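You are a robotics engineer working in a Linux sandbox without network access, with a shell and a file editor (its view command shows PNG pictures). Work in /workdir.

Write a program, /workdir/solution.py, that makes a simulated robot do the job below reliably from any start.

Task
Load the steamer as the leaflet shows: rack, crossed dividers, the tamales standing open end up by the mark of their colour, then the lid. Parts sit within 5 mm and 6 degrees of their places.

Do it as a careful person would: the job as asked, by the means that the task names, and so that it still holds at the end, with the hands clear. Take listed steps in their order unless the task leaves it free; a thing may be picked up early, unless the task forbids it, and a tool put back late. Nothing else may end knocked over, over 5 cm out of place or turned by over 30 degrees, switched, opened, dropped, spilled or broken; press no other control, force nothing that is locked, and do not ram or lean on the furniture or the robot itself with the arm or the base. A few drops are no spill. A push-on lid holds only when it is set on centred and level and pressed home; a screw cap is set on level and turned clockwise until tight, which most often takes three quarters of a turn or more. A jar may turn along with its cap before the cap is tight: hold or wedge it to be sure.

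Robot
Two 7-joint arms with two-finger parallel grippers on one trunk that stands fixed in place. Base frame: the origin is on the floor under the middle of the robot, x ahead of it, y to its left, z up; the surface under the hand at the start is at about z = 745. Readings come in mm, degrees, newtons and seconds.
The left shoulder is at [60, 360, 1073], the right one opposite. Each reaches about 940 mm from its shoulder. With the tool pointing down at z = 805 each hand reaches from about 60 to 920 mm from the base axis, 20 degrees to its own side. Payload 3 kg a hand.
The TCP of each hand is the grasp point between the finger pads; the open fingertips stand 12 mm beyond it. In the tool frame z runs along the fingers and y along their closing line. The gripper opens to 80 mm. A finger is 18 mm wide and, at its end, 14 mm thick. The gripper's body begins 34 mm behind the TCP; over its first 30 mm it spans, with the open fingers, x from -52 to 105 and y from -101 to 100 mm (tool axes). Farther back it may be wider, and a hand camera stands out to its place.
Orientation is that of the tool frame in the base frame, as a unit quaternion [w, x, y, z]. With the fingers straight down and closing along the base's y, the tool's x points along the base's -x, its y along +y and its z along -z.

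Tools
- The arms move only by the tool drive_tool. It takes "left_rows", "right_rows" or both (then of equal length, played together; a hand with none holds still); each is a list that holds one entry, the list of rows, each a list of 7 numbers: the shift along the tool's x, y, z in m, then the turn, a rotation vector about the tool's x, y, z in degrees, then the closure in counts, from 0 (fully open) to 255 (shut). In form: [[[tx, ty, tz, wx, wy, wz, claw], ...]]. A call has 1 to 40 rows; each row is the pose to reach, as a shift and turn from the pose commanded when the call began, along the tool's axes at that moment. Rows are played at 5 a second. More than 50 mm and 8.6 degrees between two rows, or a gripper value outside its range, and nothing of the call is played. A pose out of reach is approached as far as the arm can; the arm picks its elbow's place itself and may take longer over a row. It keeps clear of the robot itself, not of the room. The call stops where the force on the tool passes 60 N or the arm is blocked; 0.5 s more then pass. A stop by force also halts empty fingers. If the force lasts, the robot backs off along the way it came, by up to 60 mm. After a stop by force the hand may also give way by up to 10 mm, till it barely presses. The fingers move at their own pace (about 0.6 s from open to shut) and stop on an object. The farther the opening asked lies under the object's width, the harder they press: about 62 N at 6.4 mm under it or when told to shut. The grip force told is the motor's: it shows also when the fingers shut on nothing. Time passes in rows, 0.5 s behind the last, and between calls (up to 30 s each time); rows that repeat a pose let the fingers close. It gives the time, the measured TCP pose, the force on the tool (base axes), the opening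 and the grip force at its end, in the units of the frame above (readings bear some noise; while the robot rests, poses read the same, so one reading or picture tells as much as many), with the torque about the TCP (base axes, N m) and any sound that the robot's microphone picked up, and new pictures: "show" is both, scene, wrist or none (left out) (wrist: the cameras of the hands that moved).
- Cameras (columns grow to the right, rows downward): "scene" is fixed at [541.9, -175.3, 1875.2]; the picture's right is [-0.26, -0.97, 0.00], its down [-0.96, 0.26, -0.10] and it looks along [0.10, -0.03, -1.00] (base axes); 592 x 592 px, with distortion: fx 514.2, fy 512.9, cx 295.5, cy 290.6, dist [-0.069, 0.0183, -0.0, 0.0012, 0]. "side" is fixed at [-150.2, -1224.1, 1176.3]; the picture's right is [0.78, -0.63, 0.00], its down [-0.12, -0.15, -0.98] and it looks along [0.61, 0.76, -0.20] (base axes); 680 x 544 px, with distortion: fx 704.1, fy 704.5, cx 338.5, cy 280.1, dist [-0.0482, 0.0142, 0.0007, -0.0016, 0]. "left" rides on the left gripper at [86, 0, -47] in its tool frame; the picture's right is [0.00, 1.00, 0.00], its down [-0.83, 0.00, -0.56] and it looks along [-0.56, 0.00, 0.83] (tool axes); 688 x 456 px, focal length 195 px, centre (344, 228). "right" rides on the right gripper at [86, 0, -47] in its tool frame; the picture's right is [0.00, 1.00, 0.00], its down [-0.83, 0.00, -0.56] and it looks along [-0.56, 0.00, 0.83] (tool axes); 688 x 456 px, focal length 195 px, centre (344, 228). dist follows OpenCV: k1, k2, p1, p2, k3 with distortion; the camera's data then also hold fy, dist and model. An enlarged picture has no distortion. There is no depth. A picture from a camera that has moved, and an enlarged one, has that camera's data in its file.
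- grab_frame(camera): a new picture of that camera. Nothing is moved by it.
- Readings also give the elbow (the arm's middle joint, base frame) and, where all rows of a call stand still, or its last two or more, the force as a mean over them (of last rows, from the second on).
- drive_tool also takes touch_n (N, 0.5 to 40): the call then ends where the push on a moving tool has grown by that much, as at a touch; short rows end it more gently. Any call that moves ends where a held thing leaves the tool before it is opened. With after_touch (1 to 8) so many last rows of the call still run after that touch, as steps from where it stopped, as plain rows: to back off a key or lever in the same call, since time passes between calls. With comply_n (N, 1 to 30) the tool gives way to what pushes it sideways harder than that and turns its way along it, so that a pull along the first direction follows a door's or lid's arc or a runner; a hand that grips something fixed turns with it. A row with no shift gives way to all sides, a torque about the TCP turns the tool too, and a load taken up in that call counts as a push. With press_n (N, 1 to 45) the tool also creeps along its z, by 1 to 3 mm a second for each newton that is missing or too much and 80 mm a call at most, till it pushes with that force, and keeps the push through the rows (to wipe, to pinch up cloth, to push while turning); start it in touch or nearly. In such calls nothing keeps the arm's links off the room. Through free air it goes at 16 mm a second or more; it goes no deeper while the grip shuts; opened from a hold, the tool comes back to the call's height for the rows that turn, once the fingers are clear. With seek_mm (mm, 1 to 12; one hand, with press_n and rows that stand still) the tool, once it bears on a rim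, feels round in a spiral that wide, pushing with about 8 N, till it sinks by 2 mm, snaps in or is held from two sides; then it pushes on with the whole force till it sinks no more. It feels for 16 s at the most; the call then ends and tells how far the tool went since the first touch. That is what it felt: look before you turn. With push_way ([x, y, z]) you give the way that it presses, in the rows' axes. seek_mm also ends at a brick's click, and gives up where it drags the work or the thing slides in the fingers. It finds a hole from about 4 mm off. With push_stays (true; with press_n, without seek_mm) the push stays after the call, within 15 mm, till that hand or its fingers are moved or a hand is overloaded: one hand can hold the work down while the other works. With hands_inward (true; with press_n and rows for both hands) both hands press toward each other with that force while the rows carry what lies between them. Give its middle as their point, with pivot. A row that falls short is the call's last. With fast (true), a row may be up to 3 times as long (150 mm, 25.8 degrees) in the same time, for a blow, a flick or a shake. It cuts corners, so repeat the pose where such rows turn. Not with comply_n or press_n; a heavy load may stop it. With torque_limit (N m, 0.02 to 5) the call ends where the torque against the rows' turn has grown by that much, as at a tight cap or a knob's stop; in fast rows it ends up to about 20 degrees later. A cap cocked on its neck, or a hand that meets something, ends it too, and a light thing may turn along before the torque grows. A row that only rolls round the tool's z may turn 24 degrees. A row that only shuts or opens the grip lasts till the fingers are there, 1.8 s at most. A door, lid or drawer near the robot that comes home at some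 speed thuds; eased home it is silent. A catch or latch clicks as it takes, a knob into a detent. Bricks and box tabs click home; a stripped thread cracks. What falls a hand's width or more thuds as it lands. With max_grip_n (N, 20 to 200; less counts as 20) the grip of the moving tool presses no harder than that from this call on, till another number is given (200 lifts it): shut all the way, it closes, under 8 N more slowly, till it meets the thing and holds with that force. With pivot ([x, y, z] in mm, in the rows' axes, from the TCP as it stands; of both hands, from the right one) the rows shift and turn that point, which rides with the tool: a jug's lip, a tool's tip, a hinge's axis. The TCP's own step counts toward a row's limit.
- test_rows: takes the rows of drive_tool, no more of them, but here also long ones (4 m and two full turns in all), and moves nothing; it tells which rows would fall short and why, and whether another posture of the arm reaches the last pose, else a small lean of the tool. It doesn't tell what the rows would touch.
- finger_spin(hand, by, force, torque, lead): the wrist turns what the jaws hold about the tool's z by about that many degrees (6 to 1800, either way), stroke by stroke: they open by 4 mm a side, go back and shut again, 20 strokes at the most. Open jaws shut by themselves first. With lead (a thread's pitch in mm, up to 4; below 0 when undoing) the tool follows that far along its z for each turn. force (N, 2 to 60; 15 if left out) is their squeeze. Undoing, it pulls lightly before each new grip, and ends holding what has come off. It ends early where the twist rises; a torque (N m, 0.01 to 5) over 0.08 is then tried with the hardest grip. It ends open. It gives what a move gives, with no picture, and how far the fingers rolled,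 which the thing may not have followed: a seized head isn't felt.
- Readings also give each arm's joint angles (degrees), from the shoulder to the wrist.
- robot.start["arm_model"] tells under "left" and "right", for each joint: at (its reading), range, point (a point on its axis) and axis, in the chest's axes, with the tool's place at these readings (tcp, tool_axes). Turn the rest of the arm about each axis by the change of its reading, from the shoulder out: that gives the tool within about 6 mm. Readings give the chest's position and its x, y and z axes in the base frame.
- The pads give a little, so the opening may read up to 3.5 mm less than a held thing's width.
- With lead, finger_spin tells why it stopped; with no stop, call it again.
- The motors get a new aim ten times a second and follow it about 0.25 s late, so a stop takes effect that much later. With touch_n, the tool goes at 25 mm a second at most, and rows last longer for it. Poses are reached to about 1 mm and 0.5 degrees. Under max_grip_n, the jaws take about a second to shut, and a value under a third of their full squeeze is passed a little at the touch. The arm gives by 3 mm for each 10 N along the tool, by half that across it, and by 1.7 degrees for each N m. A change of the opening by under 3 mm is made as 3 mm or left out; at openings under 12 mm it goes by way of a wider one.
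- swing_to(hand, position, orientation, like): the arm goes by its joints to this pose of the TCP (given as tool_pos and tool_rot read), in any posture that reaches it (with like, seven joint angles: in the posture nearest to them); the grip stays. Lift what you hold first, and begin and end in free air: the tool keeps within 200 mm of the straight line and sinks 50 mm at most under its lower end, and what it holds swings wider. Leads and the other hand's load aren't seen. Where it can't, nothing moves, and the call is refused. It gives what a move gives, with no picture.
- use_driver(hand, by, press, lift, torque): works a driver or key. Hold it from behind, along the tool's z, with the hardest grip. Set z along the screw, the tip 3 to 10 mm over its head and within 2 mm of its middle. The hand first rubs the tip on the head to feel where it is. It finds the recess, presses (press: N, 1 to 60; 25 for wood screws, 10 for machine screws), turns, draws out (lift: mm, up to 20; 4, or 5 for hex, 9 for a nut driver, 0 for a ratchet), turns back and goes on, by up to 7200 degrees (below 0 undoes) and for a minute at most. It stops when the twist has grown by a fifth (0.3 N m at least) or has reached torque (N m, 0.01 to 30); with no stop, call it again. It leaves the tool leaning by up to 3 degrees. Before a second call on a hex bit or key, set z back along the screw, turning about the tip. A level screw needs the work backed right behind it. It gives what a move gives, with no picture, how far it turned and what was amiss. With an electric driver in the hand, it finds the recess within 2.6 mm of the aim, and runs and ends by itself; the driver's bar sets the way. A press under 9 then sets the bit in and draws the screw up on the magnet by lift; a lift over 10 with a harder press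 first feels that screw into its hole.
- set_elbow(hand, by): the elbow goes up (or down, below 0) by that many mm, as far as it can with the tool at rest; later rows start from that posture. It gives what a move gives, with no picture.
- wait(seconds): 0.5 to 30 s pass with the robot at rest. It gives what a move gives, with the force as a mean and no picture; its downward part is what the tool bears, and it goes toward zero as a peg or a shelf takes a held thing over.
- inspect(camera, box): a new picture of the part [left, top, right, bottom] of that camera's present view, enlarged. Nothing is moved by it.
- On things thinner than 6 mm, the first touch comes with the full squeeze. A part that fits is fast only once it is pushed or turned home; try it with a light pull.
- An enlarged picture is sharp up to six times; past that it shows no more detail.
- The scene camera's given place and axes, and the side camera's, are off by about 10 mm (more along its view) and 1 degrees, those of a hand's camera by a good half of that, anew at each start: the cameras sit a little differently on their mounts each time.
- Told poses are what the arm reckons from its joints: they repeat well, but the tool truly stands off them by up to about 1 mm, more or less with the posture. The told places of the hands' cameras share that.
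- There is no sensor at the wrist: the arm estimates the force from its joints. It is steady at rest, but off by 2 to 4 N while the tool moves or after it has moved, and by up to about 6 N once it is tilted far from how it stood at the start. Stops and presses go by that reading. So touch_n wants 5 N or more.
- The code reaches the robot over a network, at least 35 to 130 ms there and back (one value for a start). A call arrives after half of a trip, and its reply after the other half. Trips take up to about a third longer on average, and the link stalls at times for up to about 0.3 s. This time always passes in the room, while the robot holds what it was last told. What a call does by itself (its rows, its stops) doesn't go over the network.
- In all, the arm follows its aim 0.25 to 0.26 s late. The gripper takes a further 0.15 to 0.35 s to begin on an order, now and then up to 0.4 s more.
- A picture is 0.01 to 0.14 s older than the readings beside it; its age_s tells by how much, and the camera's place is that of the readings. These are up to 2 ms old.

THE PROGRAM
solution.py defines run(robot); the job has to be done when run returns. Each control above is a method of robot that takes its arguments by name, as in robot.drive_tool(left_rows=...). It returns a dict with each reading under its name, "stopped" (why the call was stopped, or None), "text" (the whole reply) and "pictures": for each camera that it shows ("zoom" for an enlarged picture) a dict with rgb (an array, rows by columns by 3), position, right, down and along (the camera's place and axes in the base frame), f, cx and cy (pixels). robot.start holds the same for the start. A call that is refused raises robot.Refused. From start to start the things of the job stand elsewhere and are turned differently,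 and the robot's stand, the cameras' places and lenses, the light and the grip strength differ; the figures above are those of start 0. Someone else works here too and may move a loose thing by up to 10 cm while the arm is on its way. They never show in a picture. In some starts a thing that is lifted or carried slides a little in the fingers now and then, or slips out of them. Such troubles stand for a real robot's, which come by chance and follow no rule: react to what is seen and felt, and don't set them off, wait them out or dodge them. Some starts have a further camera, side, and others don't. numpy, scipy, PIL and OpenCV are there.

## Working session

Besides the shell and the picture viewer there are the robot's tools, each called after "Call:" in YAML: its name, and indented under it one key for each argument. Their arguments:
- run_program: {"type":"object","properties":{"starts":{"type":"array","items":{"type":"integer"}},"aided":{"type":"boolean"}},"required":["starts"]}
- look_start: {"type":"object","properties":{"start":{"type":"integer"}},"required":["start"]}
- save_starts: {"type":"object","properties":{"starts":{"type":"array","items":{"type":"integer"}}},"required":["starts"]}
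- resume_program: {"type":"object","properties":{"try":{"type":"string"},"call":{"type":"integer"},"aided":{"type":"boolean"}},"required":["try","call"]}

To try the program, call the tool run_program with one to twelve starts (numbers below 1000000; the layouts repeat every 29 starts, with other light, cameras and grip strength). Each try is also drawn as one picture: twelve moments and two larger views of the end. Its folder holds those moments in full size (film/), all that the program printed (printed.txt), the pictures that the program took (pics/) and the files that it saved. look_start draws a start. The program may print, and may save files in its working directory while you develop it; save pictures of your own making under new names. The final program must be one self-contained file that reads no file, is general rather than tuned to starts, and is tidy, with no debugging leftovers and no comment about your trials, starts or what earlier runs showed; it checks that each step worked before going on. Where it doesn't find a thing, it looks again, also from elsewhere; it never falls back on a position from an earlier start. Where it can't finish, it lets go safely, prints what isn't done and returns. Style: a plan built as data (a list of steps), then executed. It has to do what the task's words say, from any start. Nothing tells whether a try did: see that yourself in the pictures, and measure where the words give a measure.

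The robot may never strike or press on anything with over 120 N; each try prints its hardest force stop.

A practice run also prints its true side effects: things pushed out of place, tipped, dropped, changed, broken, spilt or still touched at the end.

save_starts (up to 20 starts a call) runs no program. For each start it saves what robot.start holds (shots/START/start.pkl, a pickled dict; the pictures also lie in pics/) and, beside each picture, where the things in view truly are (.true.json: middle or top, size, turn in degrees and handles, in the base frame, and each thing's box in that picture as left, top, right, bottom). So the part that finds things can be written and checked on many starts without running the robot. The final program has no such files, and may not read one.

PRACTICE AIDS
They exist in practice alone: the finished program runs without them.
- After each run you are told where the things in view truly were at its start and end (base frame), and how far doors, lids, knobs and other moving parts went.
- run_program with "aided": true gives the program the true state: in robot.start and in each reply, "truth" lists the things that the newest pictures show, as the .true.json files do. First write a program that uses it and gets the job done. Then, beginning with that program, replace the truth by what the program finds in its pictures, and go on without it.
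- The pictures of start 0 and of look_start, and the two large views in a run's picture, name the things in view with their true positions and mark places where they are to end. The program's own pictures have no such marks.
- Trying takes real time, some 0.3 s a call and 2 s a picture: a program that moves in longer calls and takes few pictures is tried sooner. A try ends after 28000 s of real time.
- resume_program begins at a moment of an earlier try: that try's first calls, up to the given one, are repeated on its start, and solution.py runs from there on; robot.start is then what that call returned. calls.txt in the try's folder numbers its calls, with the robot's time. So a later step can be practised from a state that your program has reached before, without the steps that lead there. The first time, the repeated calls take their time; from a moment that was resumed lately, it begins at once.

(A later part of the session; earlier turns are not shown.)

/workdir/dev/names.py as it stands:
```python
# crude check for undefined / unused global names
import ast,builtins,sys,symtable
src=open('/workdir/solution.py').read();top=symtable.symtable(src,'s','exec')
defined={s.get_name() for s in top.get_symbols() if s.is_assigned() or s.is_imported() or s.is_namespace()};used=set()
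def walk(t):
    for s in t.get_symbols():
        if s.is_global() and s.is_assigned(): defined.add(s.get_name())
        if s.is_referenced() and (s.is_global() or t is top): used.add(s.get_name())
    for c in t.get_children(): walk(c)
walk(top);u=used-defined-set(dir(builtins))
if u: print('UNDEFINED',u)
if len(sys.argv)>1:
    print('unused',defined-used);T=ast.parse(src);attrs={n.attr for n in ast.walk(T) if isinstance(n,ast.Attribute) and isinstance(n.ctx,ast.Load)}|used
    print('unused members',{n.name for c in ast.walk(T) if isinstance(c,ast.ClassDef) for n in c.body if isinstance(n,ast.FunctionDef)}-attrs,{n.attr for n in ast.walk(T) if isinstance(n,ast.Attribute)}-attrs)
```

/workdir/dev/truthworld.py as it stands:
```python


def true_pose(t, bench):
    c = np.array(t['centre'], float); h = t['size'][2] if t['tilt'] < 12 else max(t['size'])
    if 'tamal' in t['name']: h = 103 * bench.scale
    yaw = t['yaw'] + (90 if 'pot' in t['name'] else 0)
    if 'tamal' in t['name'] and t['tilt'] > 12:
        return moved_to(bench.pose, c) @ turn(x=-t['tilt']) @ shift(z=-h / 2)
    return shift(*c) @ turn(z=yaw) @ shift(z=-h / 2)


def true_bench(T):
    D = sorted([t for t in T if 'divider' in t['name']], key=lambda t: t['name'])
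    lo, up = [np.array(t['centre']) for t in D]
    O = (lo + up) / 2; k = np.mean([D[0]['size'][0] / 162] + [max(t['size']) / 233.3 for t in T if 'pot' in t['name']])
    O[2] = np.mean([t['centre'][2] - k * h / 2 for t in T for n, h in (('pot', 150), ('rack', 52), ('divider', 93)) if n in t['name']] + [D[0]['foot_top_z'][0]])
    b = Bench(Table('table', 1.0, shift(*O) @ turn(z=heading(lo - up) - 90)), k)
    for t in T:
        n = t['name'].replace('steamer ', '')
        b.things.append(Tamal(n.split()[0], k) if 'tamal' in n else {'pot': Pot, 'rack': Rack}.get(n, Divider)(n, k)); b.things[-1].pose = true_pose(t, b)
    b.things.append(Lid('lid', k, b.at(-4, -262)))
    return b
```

Call:
run_program:
  starts: [119,3,7]
  aided: true

```text
start 119: the program ran to its end; ended at 531 s after 442 calls; force stops 0; side effects: ts tamal yellow0 on the floor; ts tamal red0 broken; picture: runs/047_start119/film.png
truly, at the start (base frame, mm): steamer pot middle [720.0, -81.0, 840.0], turned -94.0 degrees; steamer rack middle [826.0, 174.0, 790.0], turned -91.0 degrees; lower divider middle [819.0, 48.0, 811.0], turned -1.0 degrees; upper divider middle [815.0, -225.0, 811.0], turned -1.0 degrees; green tamal middle [612.0, -408.0, 816.0], turned -91.0 degrees; green tamal middle [614.0, -270.0, 816.0], turned -91.0 degrees; green tamal middle [688.0, 163.0, 816.0], turned -91.0 degrees; red tamal middle [681.0, -340.0, 816.0], turned -91.0 degrees; red tamal middle [687.0, 94.0, 816.0], turned -91.0 degrees; red tamal middle [622.0, 233.0, 816.0], turned -91.0 degrees; pink tamal middle [682.0, -271.0, 816.0], turned -91.0 degrees; pink tamal middle [724.0, 310.0, 806.0], turned 142.0 degrees; pink tamal middle [621.0, 164.0, 816.0], turned -91.0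 degrees; yellow tamal middle [706.0, -441.0, 816.0], turned -84.0 degrees; yellow tamal middle [613.0, -339.0, 816.0], turned -91.0 degrees; yellow tamal middle [620.0, 95.0, 816.0], turned -91.0 degrees
truly, at the end (base frame, mm): steamer pot middle [720.0, -81.0, 840.0], turned -94.0 degrees; steamer rack middle [826.0, 174.0, 790.0], turned -91.0 degrees; lower divider middle [819.0, 47.0, 811.0], turned -1.0 degrees; upper divider middle [815.0, -225.0, 811.0], turned -1.0 degrees; green tamal middle [612.0, -408.0, 816.0], turned -92.0 degrees; green tamal middle [614.0, -270.0, 816.0], turned -86.0 degrees; green tamal middle [688.0, 163.0, 816.0], turned -91.0 degrees; red tamal middle [681.0, -339.0, 816.0], turned -96.0 degrees; red tamal middle [687.0, 94.0, 816.0], turned -91.0 degrees; red tamal middle [622.0, 233.0, 816.0], turned -91.0 degrees; pink tamal middle [682.0, -271.0, 816.0], turned -86.0 degrees; pink tamal middle [724.0, 310.0, 806.0], turned 142.0 degrees; pink tamal middle [621.0, 164.0, 816.0], turned -91.0 degrees; yellow tamal middle [643.0, -680.0, 25.0], turned 89.0 degrees; yellow tamal middle [614.0, -339.0, 816.0], turned -101.0 degrees; yellow tamal middle [620.0, 95.0, 816.0], turned -91.0 degrees
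k 1.0245617098738973 26.3
3:23.7/1.6 6:24.4/2.0 10:25.8/1.6 13:26.7/1.3 16:27.4/1.7 20:29.0/1.1   ! 139 right touch [-0.3 -0.7  0.1] ['stopped in row 1 (right hand): the held thing left']
25:30.1/2.3 32:31.5/1.1 40:31.5/1.8 
6:24.4/1.8/0 8:24.4/2.1/2 10:24.6/3.1/4 12:24.8/3.5/4 14:25.1/4.6/6 16:25.1/4.8/7 18:25.3/5.4/7 20:25.3/5.6/9 
  ! 221 right touch [-0.7 -0.3  0.6] ['stopped in row 1 (right hand): the held thing left']
6:19.6/2.5/-0 8:19.6/2.2/3 10:19.6/2.3/5 12:19.8/2.6/6 14:20.0/3.6/6 16:20.2/4.4/8 18:20.5/5.1/8 20:15.4/16.8/8 
26.0/1.9 1.8 0.0 0.1 
26.0/1.4 1.1 0.1 0.1 
25.5/1.6 1.9 0.0 0.1

start 3: the program ran to its end; ended at 453 s after 376 calls; force stops 0; side effects: none; picture: runs/047_start3/film.png
truly, at the start (base frame, mm): steamer pot middle [720.0, -81.0, 840.0], turned -94.0 degrees; steamer rack middle [826.0, 174.0, 790.0], turned -91.0 degrees; lower divider middle [819.0, 48.0, 811.0], turned -1.0 degrees; upper divider middle [815.0, -225.0, 811.0], turned -1.0 degrees; green tamal middle [612.0, -408.0, 816.0], turned -91.0 degrees; green tamal middle [614.0, -270.0, 816.0], turned -91.0 degrees; green tamal middle [688.0, 163.0, 816.0], turned -91.0 degrees; red tamal middle [681.0, -340.0, 816.0], turned -91.0 degrees; red tamal middle [687.0, 94.0, 816.0], turned -91.0 degrees; red tamal middle [622.0, 233.0, 816.0], turned -91.0 degrees; pink tamal middle [682.0, -271.0, 816.0], turned -91.0 degrees; pink tamal middle [724.0, 310.0, 806.0], turned 142.0 degrees; pink tamal middle [621.0, 164.0, 816.0], turned -91.0 degrees; yellow tamal middle [706.0, -441.0, 816.0], turned -84.0 degrees; yellow tamal middle [613.0, -339.0, 816.0], turned -91.0 degrees; yellow tamal middle [620.0, 95.0, 816.0], turned -91.0 degrees
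truly, at the end (base frame, mm): steamer pot middle [720.0, -81.0, 840.0], turned -94.0 degrees; steamer rack middle [826.0, 174.0, 790.0], turned -91.0 degrees; lower divider middle [819.0, 48.0, 811.0], turned -1.0 degrees; upper divider middle [815.0, -225.0, 811.0], turned -1.0 degrees; green tamal middle [612.0, -408.0, 816.0], turned -92.0 degrees; green tamal middle [613.0, -270.0, 816.0], turned -90.0 degrees; green tamal middle [688.0, 163.0, 816.0], turned -91.0 degrees; red tamal middle [679.0, -340.0, 816.0], turned -92.0 degrees; red tamal middle [687.0, 94.0, 816.0], turned -91.0 degrees; red tamal middle [622.0, 233.0, 816.0], turned -91.0 degrees; pink tamal middle [683.0, -270.0, 816.0], turned -91.0 degrees; pink tamal middle [724.0, 310.0, 806.0], turned 142.0 degrees; pink tamal middle [621.0, 164.0, 816.0], turned -91.0 degrees; yellow tamal middle [706.0, -442.0, 816.0], turned -84.0 degrees; yellow tamal middle [614.0, -340.0, 816.0], turned -91.0 degrees; yellow tamal middle [620.0, 95.0, 816.0], turned -91.0 degrees
k 1.0245617098738973 45.8
3:24.3/1.8 6:25.5/1.0 10:26.8/1.7 13:27.4/2.5 16:28.2/4.9 20:29.6/2.3 25:31.3/2.1 32:32.0/3.9 40:32.4/2.2 
6:25.1/3.1/2 8:25.1/2.7/5 10:25.4/4.2/9 12:25.6/5.7/11 14:25.9/7.8/14 
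6:25.5/2.8/1 8:25.7/4.2/3 10:25.6/3.9/7 12:25.9/5.9/8 14:26.3/7.2/12 16:26.7/9.3/11 18:26.7/9.2/16 
27.0/3.0 2.7 2.3 2.5 
26.7/3.4 3.2 3.3 3.5 
25.7/6.3 6.3 6.3 6.2

start 7: the program ran to its end; ended at 576 s after 454 calls; force stops 0; side effects: ts tamal green1 broken; ts tamal red0 broken; picture: runs/047_start7/film.png
truly, at the start (base frame, mm): steamer pot middle [773.0, -39.0, 828.0], turned -90.0 degrees; steamer rack middle [852.0, 235.0, 776.0], turned -90.0 degrees; lower divider middle [847.0, 104.0, 798.0], turned 0.0 degrees; upper divider middle [849.0, -182.0, 798.0], turned 0.0 degrees; green tamal middle [672.0, -401.0, 803.0], turned 136.0 degrees; green tamal middle [642.0, -229.0, 803.0], turned -90.0 degrees; green tamal middle [709.0, 222.0, 803.0], turned -90.0 degrees; red tamal middle [712.0, -301.0, 803.0], turned -90.0 degrees; red tamal middle [710.0, 150.0, 803.0], turned -90.0 degrees; red tamal middle [639.0, 293.0, 803.0], turned -90.0 degrees; pink tamal middle [712.0, -229.0, 803.0], turned -90.0 degrees; pink tamal middle [707.0, 334.0, 803.0], turned -178.0 degrees; pink tamal middle [639.0, 221.0, 803.0], turned -90.0 degrees; yellow tamal middle [766.0, -425.0, 803.0], turned -106.0 degrees; yellow tamal middle [642.0, -301.0, 803.0], turned -90.0 degrees; yellow tamal middle [640.0, 150.0, 803.0], turned -90.0 degrees
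truly, at the end (base frame, mm): steamer pot middle [773.0, -39.0, 828.0], turned -90.0 degrees; steamer rack middle [852.0, 235.0, 776.0], turned -90.0 degrees; lower divider middle [847.0, 104.0, 798.0], turned 0.0 degrees; upper divider middle [849.0, -182.0, 798.0], turned 0.0 degrees; green tamal middle [672.0, -401.0, 803.0], turned 135.0 degrees; green tamal middle [642.0, -230.0, 803.0], turned -85.0 degrees; green tamal middle [709.0, 222.0, 803.0], turned -90.0 degrees; red tamal middle [712.0, -301.0, 803.0], turned -85.0 degrees; red tamal middle [710.0, 150.0, 803.0], turned -90.0 degrees; red tamal middle [639.0, 293.0, 803.0], turned -90.0 degrees; pink tamal middle [712.0, -229.0, 803.0], turned -89.0 degrees; pink tamal middle [707.0, 333.0, 803.0], turned -178.0 degrees; pink tamal middle [639.0, 221.0, 803.0], turned -90.0 degrees; yellow tamal middle [766.0, -425.0, 803.0], turned -109.0 degrees; yellow tamal middle [642.0, -301.0, 803.0], turned -86.0 degrees; yellow tamal middle [640.0, 150.0, 803.0], turned -90.0 degrees
k 1.0623686981738132 16.7
  ! 38 right touch [0.4 0.4 0.8] ['stopped in row 1 (right hand): the held thing left']
3:24.8/1.3   ! 55 right touch [-0.4  1.1  1.7] ['stopped in row 1 (right hand): the held thing left']
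6:25.9/1.3   ! 78 right touch [-0.5  0.1  1.8] ['stopped in row 1 (right hand): the held thing left']
10:27.1/1.1   ! 98 right touch [0.2 0.4 1.6] ['stopped in row 1 (right hand): the held thing left']
13:27.9/1.4   ! 115 right touch [-0.1  0.8  4.1] ['stopped in row 1 (right hand): the held thing left']
16:29.1/1.1   ! 132 right touch [-0.1  1.5  3.6] ['stopped in row 1 (right hand): the held thing left']
20:30.2/1.2 25:32.2/1.1   ! 163 right touch [-0.1  1.2  3. ] ['stopped in row 1 (right hand): the held thing left']
32:33.4/1.2   ! 183 right touch [-1.2  1.8  3.8] ['stopped in row 1 (right hand): the held thing left']
40:33.6/1.2 
6:25.7/1.4/1 8:25.8/2.1/2 10:26.1/1.7/3 12:26.3/3.0/5 14:26.5/3.0/6 16:27.2/4.6/8   ! 210 right [-0.3  0.9  2.2] ['stopped in row 2 (right hand): the held thing left']
18:26.9/0.1/2 20:26.9/0.6/3 
  ! 230 right touch [0.4 2.  2.2] ['stopped in row 1 (right hand): the held thing left']
6:25.4/1.2/2 8:25.6/2.0/5 10:25.8/2.7/6 12:26.0/2.6/6 14:26.4/3.1/9 16:22.4/11.4/8 18:26.7/0.0/2 20:26.7/0.1/1 
28.0/0.5 0.1 0.1 0.1 
26.8/1.0 0.1 0.1 0.1 
  ! 288 right touch [0.7 0.9 3.4] ['stopped in row 1 (right hand): the held thing left']
  ! 291 right touch [0.8 0.9 3.4] ['stopped in row 1 (right hand): the held thing left']
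26.6/1.4 0.1 0.1 0.1
```

```bash
cd /workdir && ls && wc -l src/* && cat build.sh && cat src/00_header* src/10_geometry*
```

```text
build.sh
dev
mont.py
pics
runs
shots
solution.py
src
start0
v
   19 src/00_header.py
   98 src/10_geometry.py
   56 src/15_edges.py
  315 src/20_things.py
  243 src/30_planner.py
  148 src/40_arm.py
  204 src/50_view.py
  210 src/60_eyes.py
  242 src/80_job.py
 1535 total
#!/bin/bash
# build.sh stub | dev | final
cd /workdir
case $1 in
stub) cat src/[0-5]*.py dev/truthworld.py dev/stub.py src/80_job.py dev/log.py > solution.py;;
dev) cat src/*.py dev/truthworld.py dev/log.py $2 > solution.py;;
final) cat src/*.py > solution.py;;
esac
python3 -c "import ast;ast.parse(open('solution.py').read())"; wc -l solution.py
python3 dev/names.py
"""Load the tamal steamer: rack, crossed dividers, twelve tamales and the lid.

The plan is a list of steps (make_plan). Each step looks at its thing, chooses
an arm and a grasp that keep clear of everything else, carries the thing, and
looks again to see that it sits where it should.
"""
from collections import namedtuple
from contextlib import suppress
from itertools import chain

import cv2
import numpy as np
from numpy.linalg import inv, norm
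from scipy.optimize import least_squares
from scipy.spatial.transform import Rotation


class Setback(Exception):
    """Something did not go as planned: look again and try anew."""


# ---------------------------------------------------------------------------
# Poses (4 x 4 matrices) and shapes, in mm and degrees
# ---------------------------------------------------------------------------

UP = np.array([0.0, 0.0, 1.0])


def shift(x=0.0, y=0.0, z=0.0):
    pose = np.eye(4)
    pose[:3, 3] = x, y, z
    return pose


def turn(x=0.0, y=0.0, z=0.0):
    """The turn by a rotation vector."""
    pose = np.eye(4)
    pose[:3, :3] = cv2.Rodrigues(np.radians([x, y, z]))[0]
    return pose


def turn_of(pose):
    return Rotation.from_matrix(pose[:3, :3]).as_rotvec(degrees=True)


def place_of(poses):
    return poses[..., :3, 3]


def lean_of(poses):
    """The angle between a pose's z axis and the vertical."""
    return np.degrees(np.arccos(np.clip(poses[..., 2, 2], -1, 1)))


def heading(vector):
    return np.degrees(np.arctan2(vector[1], vector[0]))


def raised(poses, by):
    return shift(z=by) @ poses


def moved_to(pose, place):
    return shift(*(np.asarray(place) - place_of(pose))) @ pose


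def gap(pose, other):
    return norm(place_of(pose) - place_of(other), axis=-1)


def apply(pose, points):
    return np.asarray(points) @ pose[:3, :3].T + pose[:3, 3]


def dot(vectors, others):
    return np.einsum("...i,...i", vectors, others)


def unit(vectors):
    return vectors / np.maximum(np.sqrt(dot(vectors, vectors)), 1e-9)[..., None]


def wrapped(angle, middle=0.0):
    return (angle - middle + 180) % 360 - 180 + middle


def grid(*axes):
    """All combinations of the values given, one in a row."""
    return np.stack(np.meshgrid(*axes, indexing="ij"), -1).reshape(-1, len(axes)).astype(float)


def ring(radius, z, angles):
    """Points on level circles about the z axis."""
    angles = np.radians(angles)
    return np.stack(np.broadcast_arrays(radius * np.cos(angles), radius * np.sin(angles), z), -1)


def tool_pose(place, yaw, tilt=0.0):
    """Fingers down, then tilted about their closing line; above 0 the camera's side rises."""
    return shift(*place) @ turn(z=yaw) @ turn(y=180 + tilt)


def signed_distance(beyond):
    return norm(np.maximum(beyond, 0), axis=-1) + np.minimum(beyond.max(-1), 0)


def box(xs, ys, zs):
    """A solid, as the function that tells how far points are from it."""
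    low, high = np.transpose([xs, ys, zs])
    return lambda points: signed_distance(np.maximum(low - points, points - high))


def cylinder(radius, zs, bore=-np.inf):
    def distance(points):
        flat = np.stack([np.hypot(points[:, 0], points[:, 1]), points[:, 2]], -1)
        return signed_distance(np.maximum((bore, zs[0]) - flat, flat - (radius, zs[1])))
    return distance
```

```bash
cd /workdir && cat src/40_arm*
```

```text
# ---------------------------------------------------------------------------
# The arms
# ---------------------------------------------------------------------------

WEAK_GRIP = 22.0    # N, shut on nothing: such fingers give way to a tamal
PINCH_FORCE = 3.2   # N, enough to carry one


class Arm:
    def __init__(self, robot, side):
        self.robot, self.side = robot, side
        self.held = self.grasp = self.origin = None  # the thing in the hand, how, and where it was
        self.read(robot.start)
        self.aim, self.opening = self.pose, self.width  # as asked; pose and width as measured
        self.parked, self.strength = False, None

    def read(self, reply):
        w, x, y, z = reply[self.side + "_tool_rot"]
        self.pose = shift(*reply[self.side + "_tool_pos"])
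        self.pose[:3, :3] = Rotation.from_quat([x, y, z, w]).as_matrix()
        self.width = reply[self.side + "_gripper_width"]
        self.squeeze = reply[self.side + "_finger_force"]
        self.elbow = np.array(reply[self.side + "_elbow"])
        if self.held:
            self.held.pose = self.pose @ inv(self.grasp.hold)

    def drive(self, poses, **options):
        """Play the poses as rows; tell whether they ran to their end."""
        claw = float(np.clip(255 * (1 - self.opening / 80), 0, 255))
        rows = [[*(place_of(step) / 1000).round(7).tolist(), *turn_of(step).round(4).tolist(), claw]
                for step in inv(self.aim) @ np.array(poses)]
        reply = self.robot.drive_tool(**{self.side + "_rows": [rows]}, **options)
        self.read(reply)
        self.aim = moved_to(poses[-1], place_of(self.pose)) if reply["stopped"] else poses[-1]
        self.parked = False
        return not reply["stopped"]

    def try_go(self, goal, pace=45.0, **options):
        """Go straight to a pose, easing in and out, by `pace` mm a row at the most."""
        way = between(self.side, self.aim, goal, np.linspace(0, 1, 21))
        angle = 20 * max(norm(turn_of(step)) for step in inv(way[:-1]) @ way[1:])
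        length = gap(self.aim, goal)
        count = int(max(1.5 * length / pace, 1.5 * angle / 8.2, np.sqrt(length / 3))) + 1
        if count > 40:
            return self.try_go(way[10], pace, **options) and self.try_go(goal, pace, **options)
        shares = np.arange(1, count + 1) / count
        done = self.drive(between(self.side, self.aim, goal, shares ** 2 * (3 - 2 * shares)), **options)
        # Rows start from the robot's own aim, which is not told: let the readings correct ours.
        miss = inv(self.aim) @ self.pose
        trust = 1.0 if norm(place_of(miss)) > 5 or norm(turn_of(miss)) > 2 else 0.25
        self.aim = self.aim @ shift(*trust * place_of(miss)) @ turn(*trust * turn_of(miss))
        return done

    def go(self, *goals, **options):
        for goal in goals:
            if not self.try_go(goal, **options):
                raise Setback("the %s hand met something" % self.side)
            if gap(self.pose, goal) > 8:
                raise Setback("the %s hand fell short" % self.side)

    def settle(self, goal, within=0.5, **options):
        """Go to a pose until the tool, and what it holds, stand right over their places."""
        points = apply(inv(self.pose), self.held.hull()) if self.held else np.zeros((1, 3))
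        for attempt in range(6):
            self.go(raised(goal, 0.6 * (attempt % 2)), **options)
            if norm((apply(self.pose, points) - apply(goal, points))[:, :2], axis=1).max() < within:
                return
            within += 0.05

    def open_to(self, width):
        self.opening = width
        self.drive([self.aim])

    def feel_strength(self):
        self.open_to(0)
        self.strength = self.squeeze
        self.open_to(80)

    def grip(self, width):
        """Shut on a rigid thing; tell whether it is there."""
        self.open_to(0)
        return abs(self.width - width) < min(4, 0.6 * width)

    def pinch(self, width):
        """Close on a soft thing just enough to lift it; tell whether it is there.

        Strong fingers that are held up short of the opening asked go on to crush it. So they
        close by their smallest step, which passes that opening, from ever nearer to the thing.
        """
        if self.strength < WEAK_GRIP:
            self.open_to(width - 4.5)
            return self.holds()
        start = width + 2.0
        for _ in range(10):
            self.open_to(start)
            start = self.width
            for step in (2.0, 2.3):
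                if self.width > start - 0.7:
                    self.open_to(start - step)
            if self.squeeze > min(PINCH_FORCE, self.strength / 9):
                self.opening = self.width + 0.5
                return True
            start -= 0.55 if self.holds() else 1.2
            self.open_to(start + 4.5)
        return False

    def holds(self):
        return self.width > 0.8 and self.squeeze > 0.8

    def release(self):
        width = max(self.width, self.grasp.width if self.held else 0)
        self.held = None
        self.open_to(min(width + RELEASE_PLAY, 80))

    def lift_elbow(self):
        """Bring the elbow back up where it has swung aside."""
        shoulder = SHOULDERS[self.side]
        wrist = posture(self.side, self.pose[None]).balls[0, 0, :3]
        line = unit(wrist - shoulder)
        out = self.elbow - shoulder - line * dot(self.elbow - shoulder, line)
        top = unit(UP - line * line[2]) * norm(out)
        if norm(top - out) > 90:
            self.read(self.robot.set_elbow(hand=self.side, by=float(top[2] - out[2])))

    def travel_level(self, bench, pose):
        """The height of the tool at which it and its load pass over everything on the bench."""
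        balls = hand_balls(self.width)
        lowest = np.min(apply(pose, balls[:, :3])[:, 2] - balls[:, 3])
        if self.held:
            lowest = min(lowest, apply(pose @ inv(self.pose), self.held.hull())[:, 2].min())
        return bench.level(Pot.height + 22) + pose[2, 3] - lowest

    def rise(self, bench):
        level = self.travel_level(bench, self.aim)
        if level > self.aim[2, 3] + 3:
            self.go(*way_up(self.side, self.aim, level), pace=30)

    def travel(self, bench, goal):
        """Go up, across and straight down to a pose."""
        self.rise(bench)
        *down, over = way_up(self.side, goal, self.travel_level(bench, goal))
        for corner in way_across(bench, self.side, self.aim, over, self.width, [self.held]):
            self.go(corner)
            self.lift_elbow()
        if gap(over, goal) > 0.5:
            self.go(*down, goal, pace=25)
```

```bash
cd /workdir && cat src/80_job* | head -420
```

```text
# ---------------------------------------------------------------------------
# The job
# ---------------------------------------------------------------------------

ATTEMPTS = 4  # at each step
LOOKOUTS = np.array([(-210, -90, 260), (-100, -235, 250), (-270, -270, 250)])  # over the bench, right hand


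class Job:
    def __init__(self, robot):
        self.robot = robot
        self.arms = {side: Arm(robot, side) for side in ("right", "left")}
        self.eyes = Eyes(robot, self.arms)
        self.bench = self.spot = None  # spot: the pot's pose for loading
        self.attempt = 0

    # -- Getting out of the way, and looking round

    def park(self, arm):
        """Hold the hand in front of its shoulder, its camera facing the middle of the bench."""
        if not arm.parked:
            place = SHOULDERS[arm.side] * [1, 1.05, 1] + [290, 0, 15]
            yaw = heading(place_of(self.bench.at(-135, 0)) - place)
            arm.travel(self.bench, tool_pose(place, 0.8 * yaw, -25))
            if not arm.held:
                arm.open_to(80)
            arm.parked = True

    def park_all(self, but=None):
        for arm in self.arms.values():
            if arm is not but:
                self.park(arm)

    def tour(self, arm):
        """Pictures of the bench from this arm's side, taken from other places at each attempt."""
        bench, views = self.bench, []
        self.park_all(but=arm)
        for x, y, z in LOOKOUTS + ring(30 * min(self.attempt, 1), 0, 110 * self.attempt):
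            poses = np.array([tool_pose(place_of(bench.at(x - back, MIRROR[arm.side] * y, z)), 0)
                              for back in range(0, 200, 15)])
            arm.travel(bench, poses[np.argmax(np.minimum(room_at(bench, arm.side, poses, 80), 2))])
            views += self.eyes.look(arm, bench, margin=150)
        return views

    def survey(self):
        eyes, views = self.eyes, []
        for arm in self.arms.values():
            back = max(arm.aim[0, 3] - 330, 0)
            arm.go(shift(-back, 0.12 * back * MIRROR[arm.side], max(1080 - arm.aim[2, 3], 0)) @ arm.aim)
        eyes.find_table()
        self.bench = eyes.bench
        for arm in self.arms.values():
            arm.feel_strength()
            views += self.tour(arm)
            eyes.find_pads(arm)
            if len(views) == len(LOOKOUTS):
                eyes.find_board(views)
            eyes.calibrate([*views, eyes.overview], (8, 5, 3))
        self.park_all()
        eyes.find_all(views + eyes.look_down())

    def withdraw(self):
        """Park the hands, letting go of all but a thing that is still carried."""
        for arm in self.arms.values():
            if not arm.parked and not (arm.held and arm.holds()):
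                arm.release()
        self.park_all()

    def look_again(self):
        self.withdraw()
        views = [view for arm in self.arms.values() if not arm.held for view in self.tour(arm)]
        self.park_all()
        self.eyes.find_again(views + self.eyes.look_down())

    # -- Handling one thing

    def approach(self, arm, thing, pick, width):
        """Bring the open fingers round a thing, by what the hand's camera shows of it."""
        hold, views = inv(thing.pose) @ pick, []
        self.park_all(but=arm)
        arm.rise(self.bench)
        arm.open_to(width + APPROACH_PLAY)
        arm.travel(self.bench, raised(pick, 60))
        for height in (22, 0):
            views += self.eyes.look(arm, thing)
            self.eyes.confirm(thing, views)
            arm.go(raised(thing.pose @ hold, height), pace=12, touch_n=8)
        self.eyes.confirm(thing, views + self.eyes.look(arm, thing))
        arm.settle(thing.pose @ hold, touch_n=8)

    def slide_pot(self):
        """Draw the pot by its rim to where both hands reach into it."""
        bench, pot = self.bench, self.bench.pot
        self.spot = loading_spot(bench)
        if gap(pot.pose, self.spot) < 6:
            return
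        side, pick = best_slide(bench, self.spot)
        arm = self.arms[side]
        self.approach(arm, pot, pick, 6)
        if not arm.grip(4):
            raise Setback("the fingers missed the pot's rim")
        way = shift(*(place_of(self.spot) - place_of(pot.pose))[:2])
        arm.go(way @ arm.aim, pace=8, touch_n=28)
        pot.pose = way @ pot.pose
        arm.release()
        self.look_in(arm, pot)
        if gap(pot.pose, self.spot) > 10:
            raise Setback("the pot did not follow")

    def look_in(self, arm, thing):
        """Rise from a thing that has been let go, and see where it has come to rest."""
        views = []
        for _ in range(2):
            arm.go(*way_up(arm.side, arm.aim, arm.aim[2, 3] + 35), pace=15)
            views += self.eyes.look(arm, thing)
        self.eyes.measure(thing, views + self.eyes.look_across(thing), thing.sway, thing.pose)

    def take(self, thing, move):
        arm = self.arms[move.side]
        self.approach(arm, thing, move.pick, move.grasp.width)
        close = arm.pinch if isinstance(thing, Tamal) else arm.grip
        if not close(move.grasp.width):
            raise Setback("the fingers missed the %s" % thing.name)
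        arm.held, arm.origin, thing.in_pot = thing, thing.pose, None
        arm.grasp = move.grasp._replace(hold=inv(thing.pose) @ arm.pose)
        arm.go(raised(arm.aim, 35), pace=10)
        if not arm.holds():
            raise Setback("the %s has slipped out" % thing.name)
        return arm

    def set_down(self, arm, place):
        """Bring a held thing to its place, or else to a spot on the way there."""
        bench, thing = self.bench, arm.held
        target, release = next_release(bench, arm, place)
        around = [bench.pot] if bench.pot.is_under(target) else []
        base = (around or [bench])[0]
        depth = max(bench.level(Pot.height + 8 if around else 40) - release[2, 3], 12)
        target, release = inv(base.pose) @ (target, release)
        arm.travel(bench, raised(base.pose @ release @ arm.grasp.hold, depth + 14))
        for _ in range(2):
            self.eyes.measure_held(arm, *around)
            arm.settle(raised(base.pose @ release @ arm.grasp.hold, depth))
        self.lower(arm, base.pose @ release)
        arm.release()
        thing.pose = raised(thing.pose, (base.pose @ target)[2, 3] - thing.pose[2, 3])
        self.look_in(arm, thing)

    def lower(self, arm, pose):
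        """Lower a held thing straight to a pose, feeling for the way in where it sticks."""
        thing = arm.held
        tools = np.array([pose @ shift(x, y) @ turn(z=yaw) @ arm.grasp.hold for x, y, yaw in thing.feelers])
        if room_at(self.bench, arm.side, tools, arm.grasp.width + RELEASE_PLAY, [thing])[0] < 0.25:
            raise Setback("the %s has shifted in the fingers" % thing.name)
        for index, tool in enumerate(tools):
            if index:
                arm.settle(raised(tool, arm.aim[2, 3] - tool[2, 3]), within=0.3)
            arm.try_go(tool, thing.pace, touch_n=6)
            if arm.pose[2, 3] < tool[2, 3] + 3:
                return
            arm.go(raised(arm.aim, 8))
        raise Setback("the %s does not go down" % thing.name)

    def carrier(self):
        return next((arm for arm in self.arms.values() if arm.held), None)

    def sits(self, name, seat):
        """Whether a thing of that name was last seen in that seat."""
        pot = self.bench.pot
        for thing in self.bench.named(name):
            if not self.carrier() and thing.is_at(pot.place(seat)):
                thing.in_pot = inv(pot.pose) @ thing.pose
                return True
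        return False

    def load(self, name, seat):
        """Bring a thing of that name to its seat in the pot, taking it anew where needed."""
        bench, pot = self.bench, self.bench.pot
        for _ in range(5):
            if self.sits(name, seat):
                return
            arm = self.carrier()
            if not arm:
                if gap(pot.pose, self.spot) > 15:
                    self.slide_pot()
                loose = [thing for thing in bench.named(name) if thing.in_pot is None]
                askew = [thing for thing in loose if pot.is_under(thing.pose)]
                arm = self.take(*next_move(bench, askew or loose, pot.place(seat)))
            self.set_down(arm, pot.place(seat))
        raise Setback("the %s does not stay in its place" % name)

    # -- Working through the plan

    def do(self, step):
        """Try a step a few times, looking anew in between; tell whether it worked."""
        for self.attempt in range(ATTEMPTS):
            try:
                if self.attempt and step.action is not Job.survey:
                    self.look_again()
                step.action(self, *step.details)
                return True
            except (Setback, self.robot.Refused) as setback:
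                print("%s: %s" % (step.words, setback))
        return False

    def leave_off(self):
        """Put a carried thing back where it was, and clear the hands."""
        self.withdraw()
        arm = self.carrier()
        if arm:
            arm.travel(self.bench, raised(arm.origin @ arm.grasp.hold, 45))
            arm.try_go(arm.origin @ arm.grasp.hold, pace=3, touch_n=6)
            arm.release()
            self.park(arm)


Step = namedtuple("Step", "words action details", defaults=[()])

PLAN = [
    Step("find the things", Job.survey),
    Step("slide the pot within reach", Job.slide_pot),
    *(Step("put in the " + name, Job.load, (name, Pot.seats[name]))
      for name in ("rack", "lower divider", "upper divider")),
    *(Step("stand %s tamal %d" % (colour, number), Job.load, (colour + " tamal", Seat(x, y, Pot.shelf, mark - 45)))
      for colour, mark in Pot.marks.items()
      for number, x, y in ((1, 20.5, 60.5), (2, 60.5, 20.5), (3, 25.8, 25.8))),
    Step("put on the lid", Job.load, ("lid", Pot.seats["lid"])),
    Step("clear the hands", Job.withdraw),
]


def run(robot):
    job = Job(robot)
    for index, step in enumerate(PLAN):
        if not job.do(step):
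            print("Not done: " + "; ".join(rest.words for rest in PLAN[index:]))
            if job.bench:
                with suppress(Setback, robot.Refused):
                    job.leave_off()
            return
    print("The steamer is loaded.")
```

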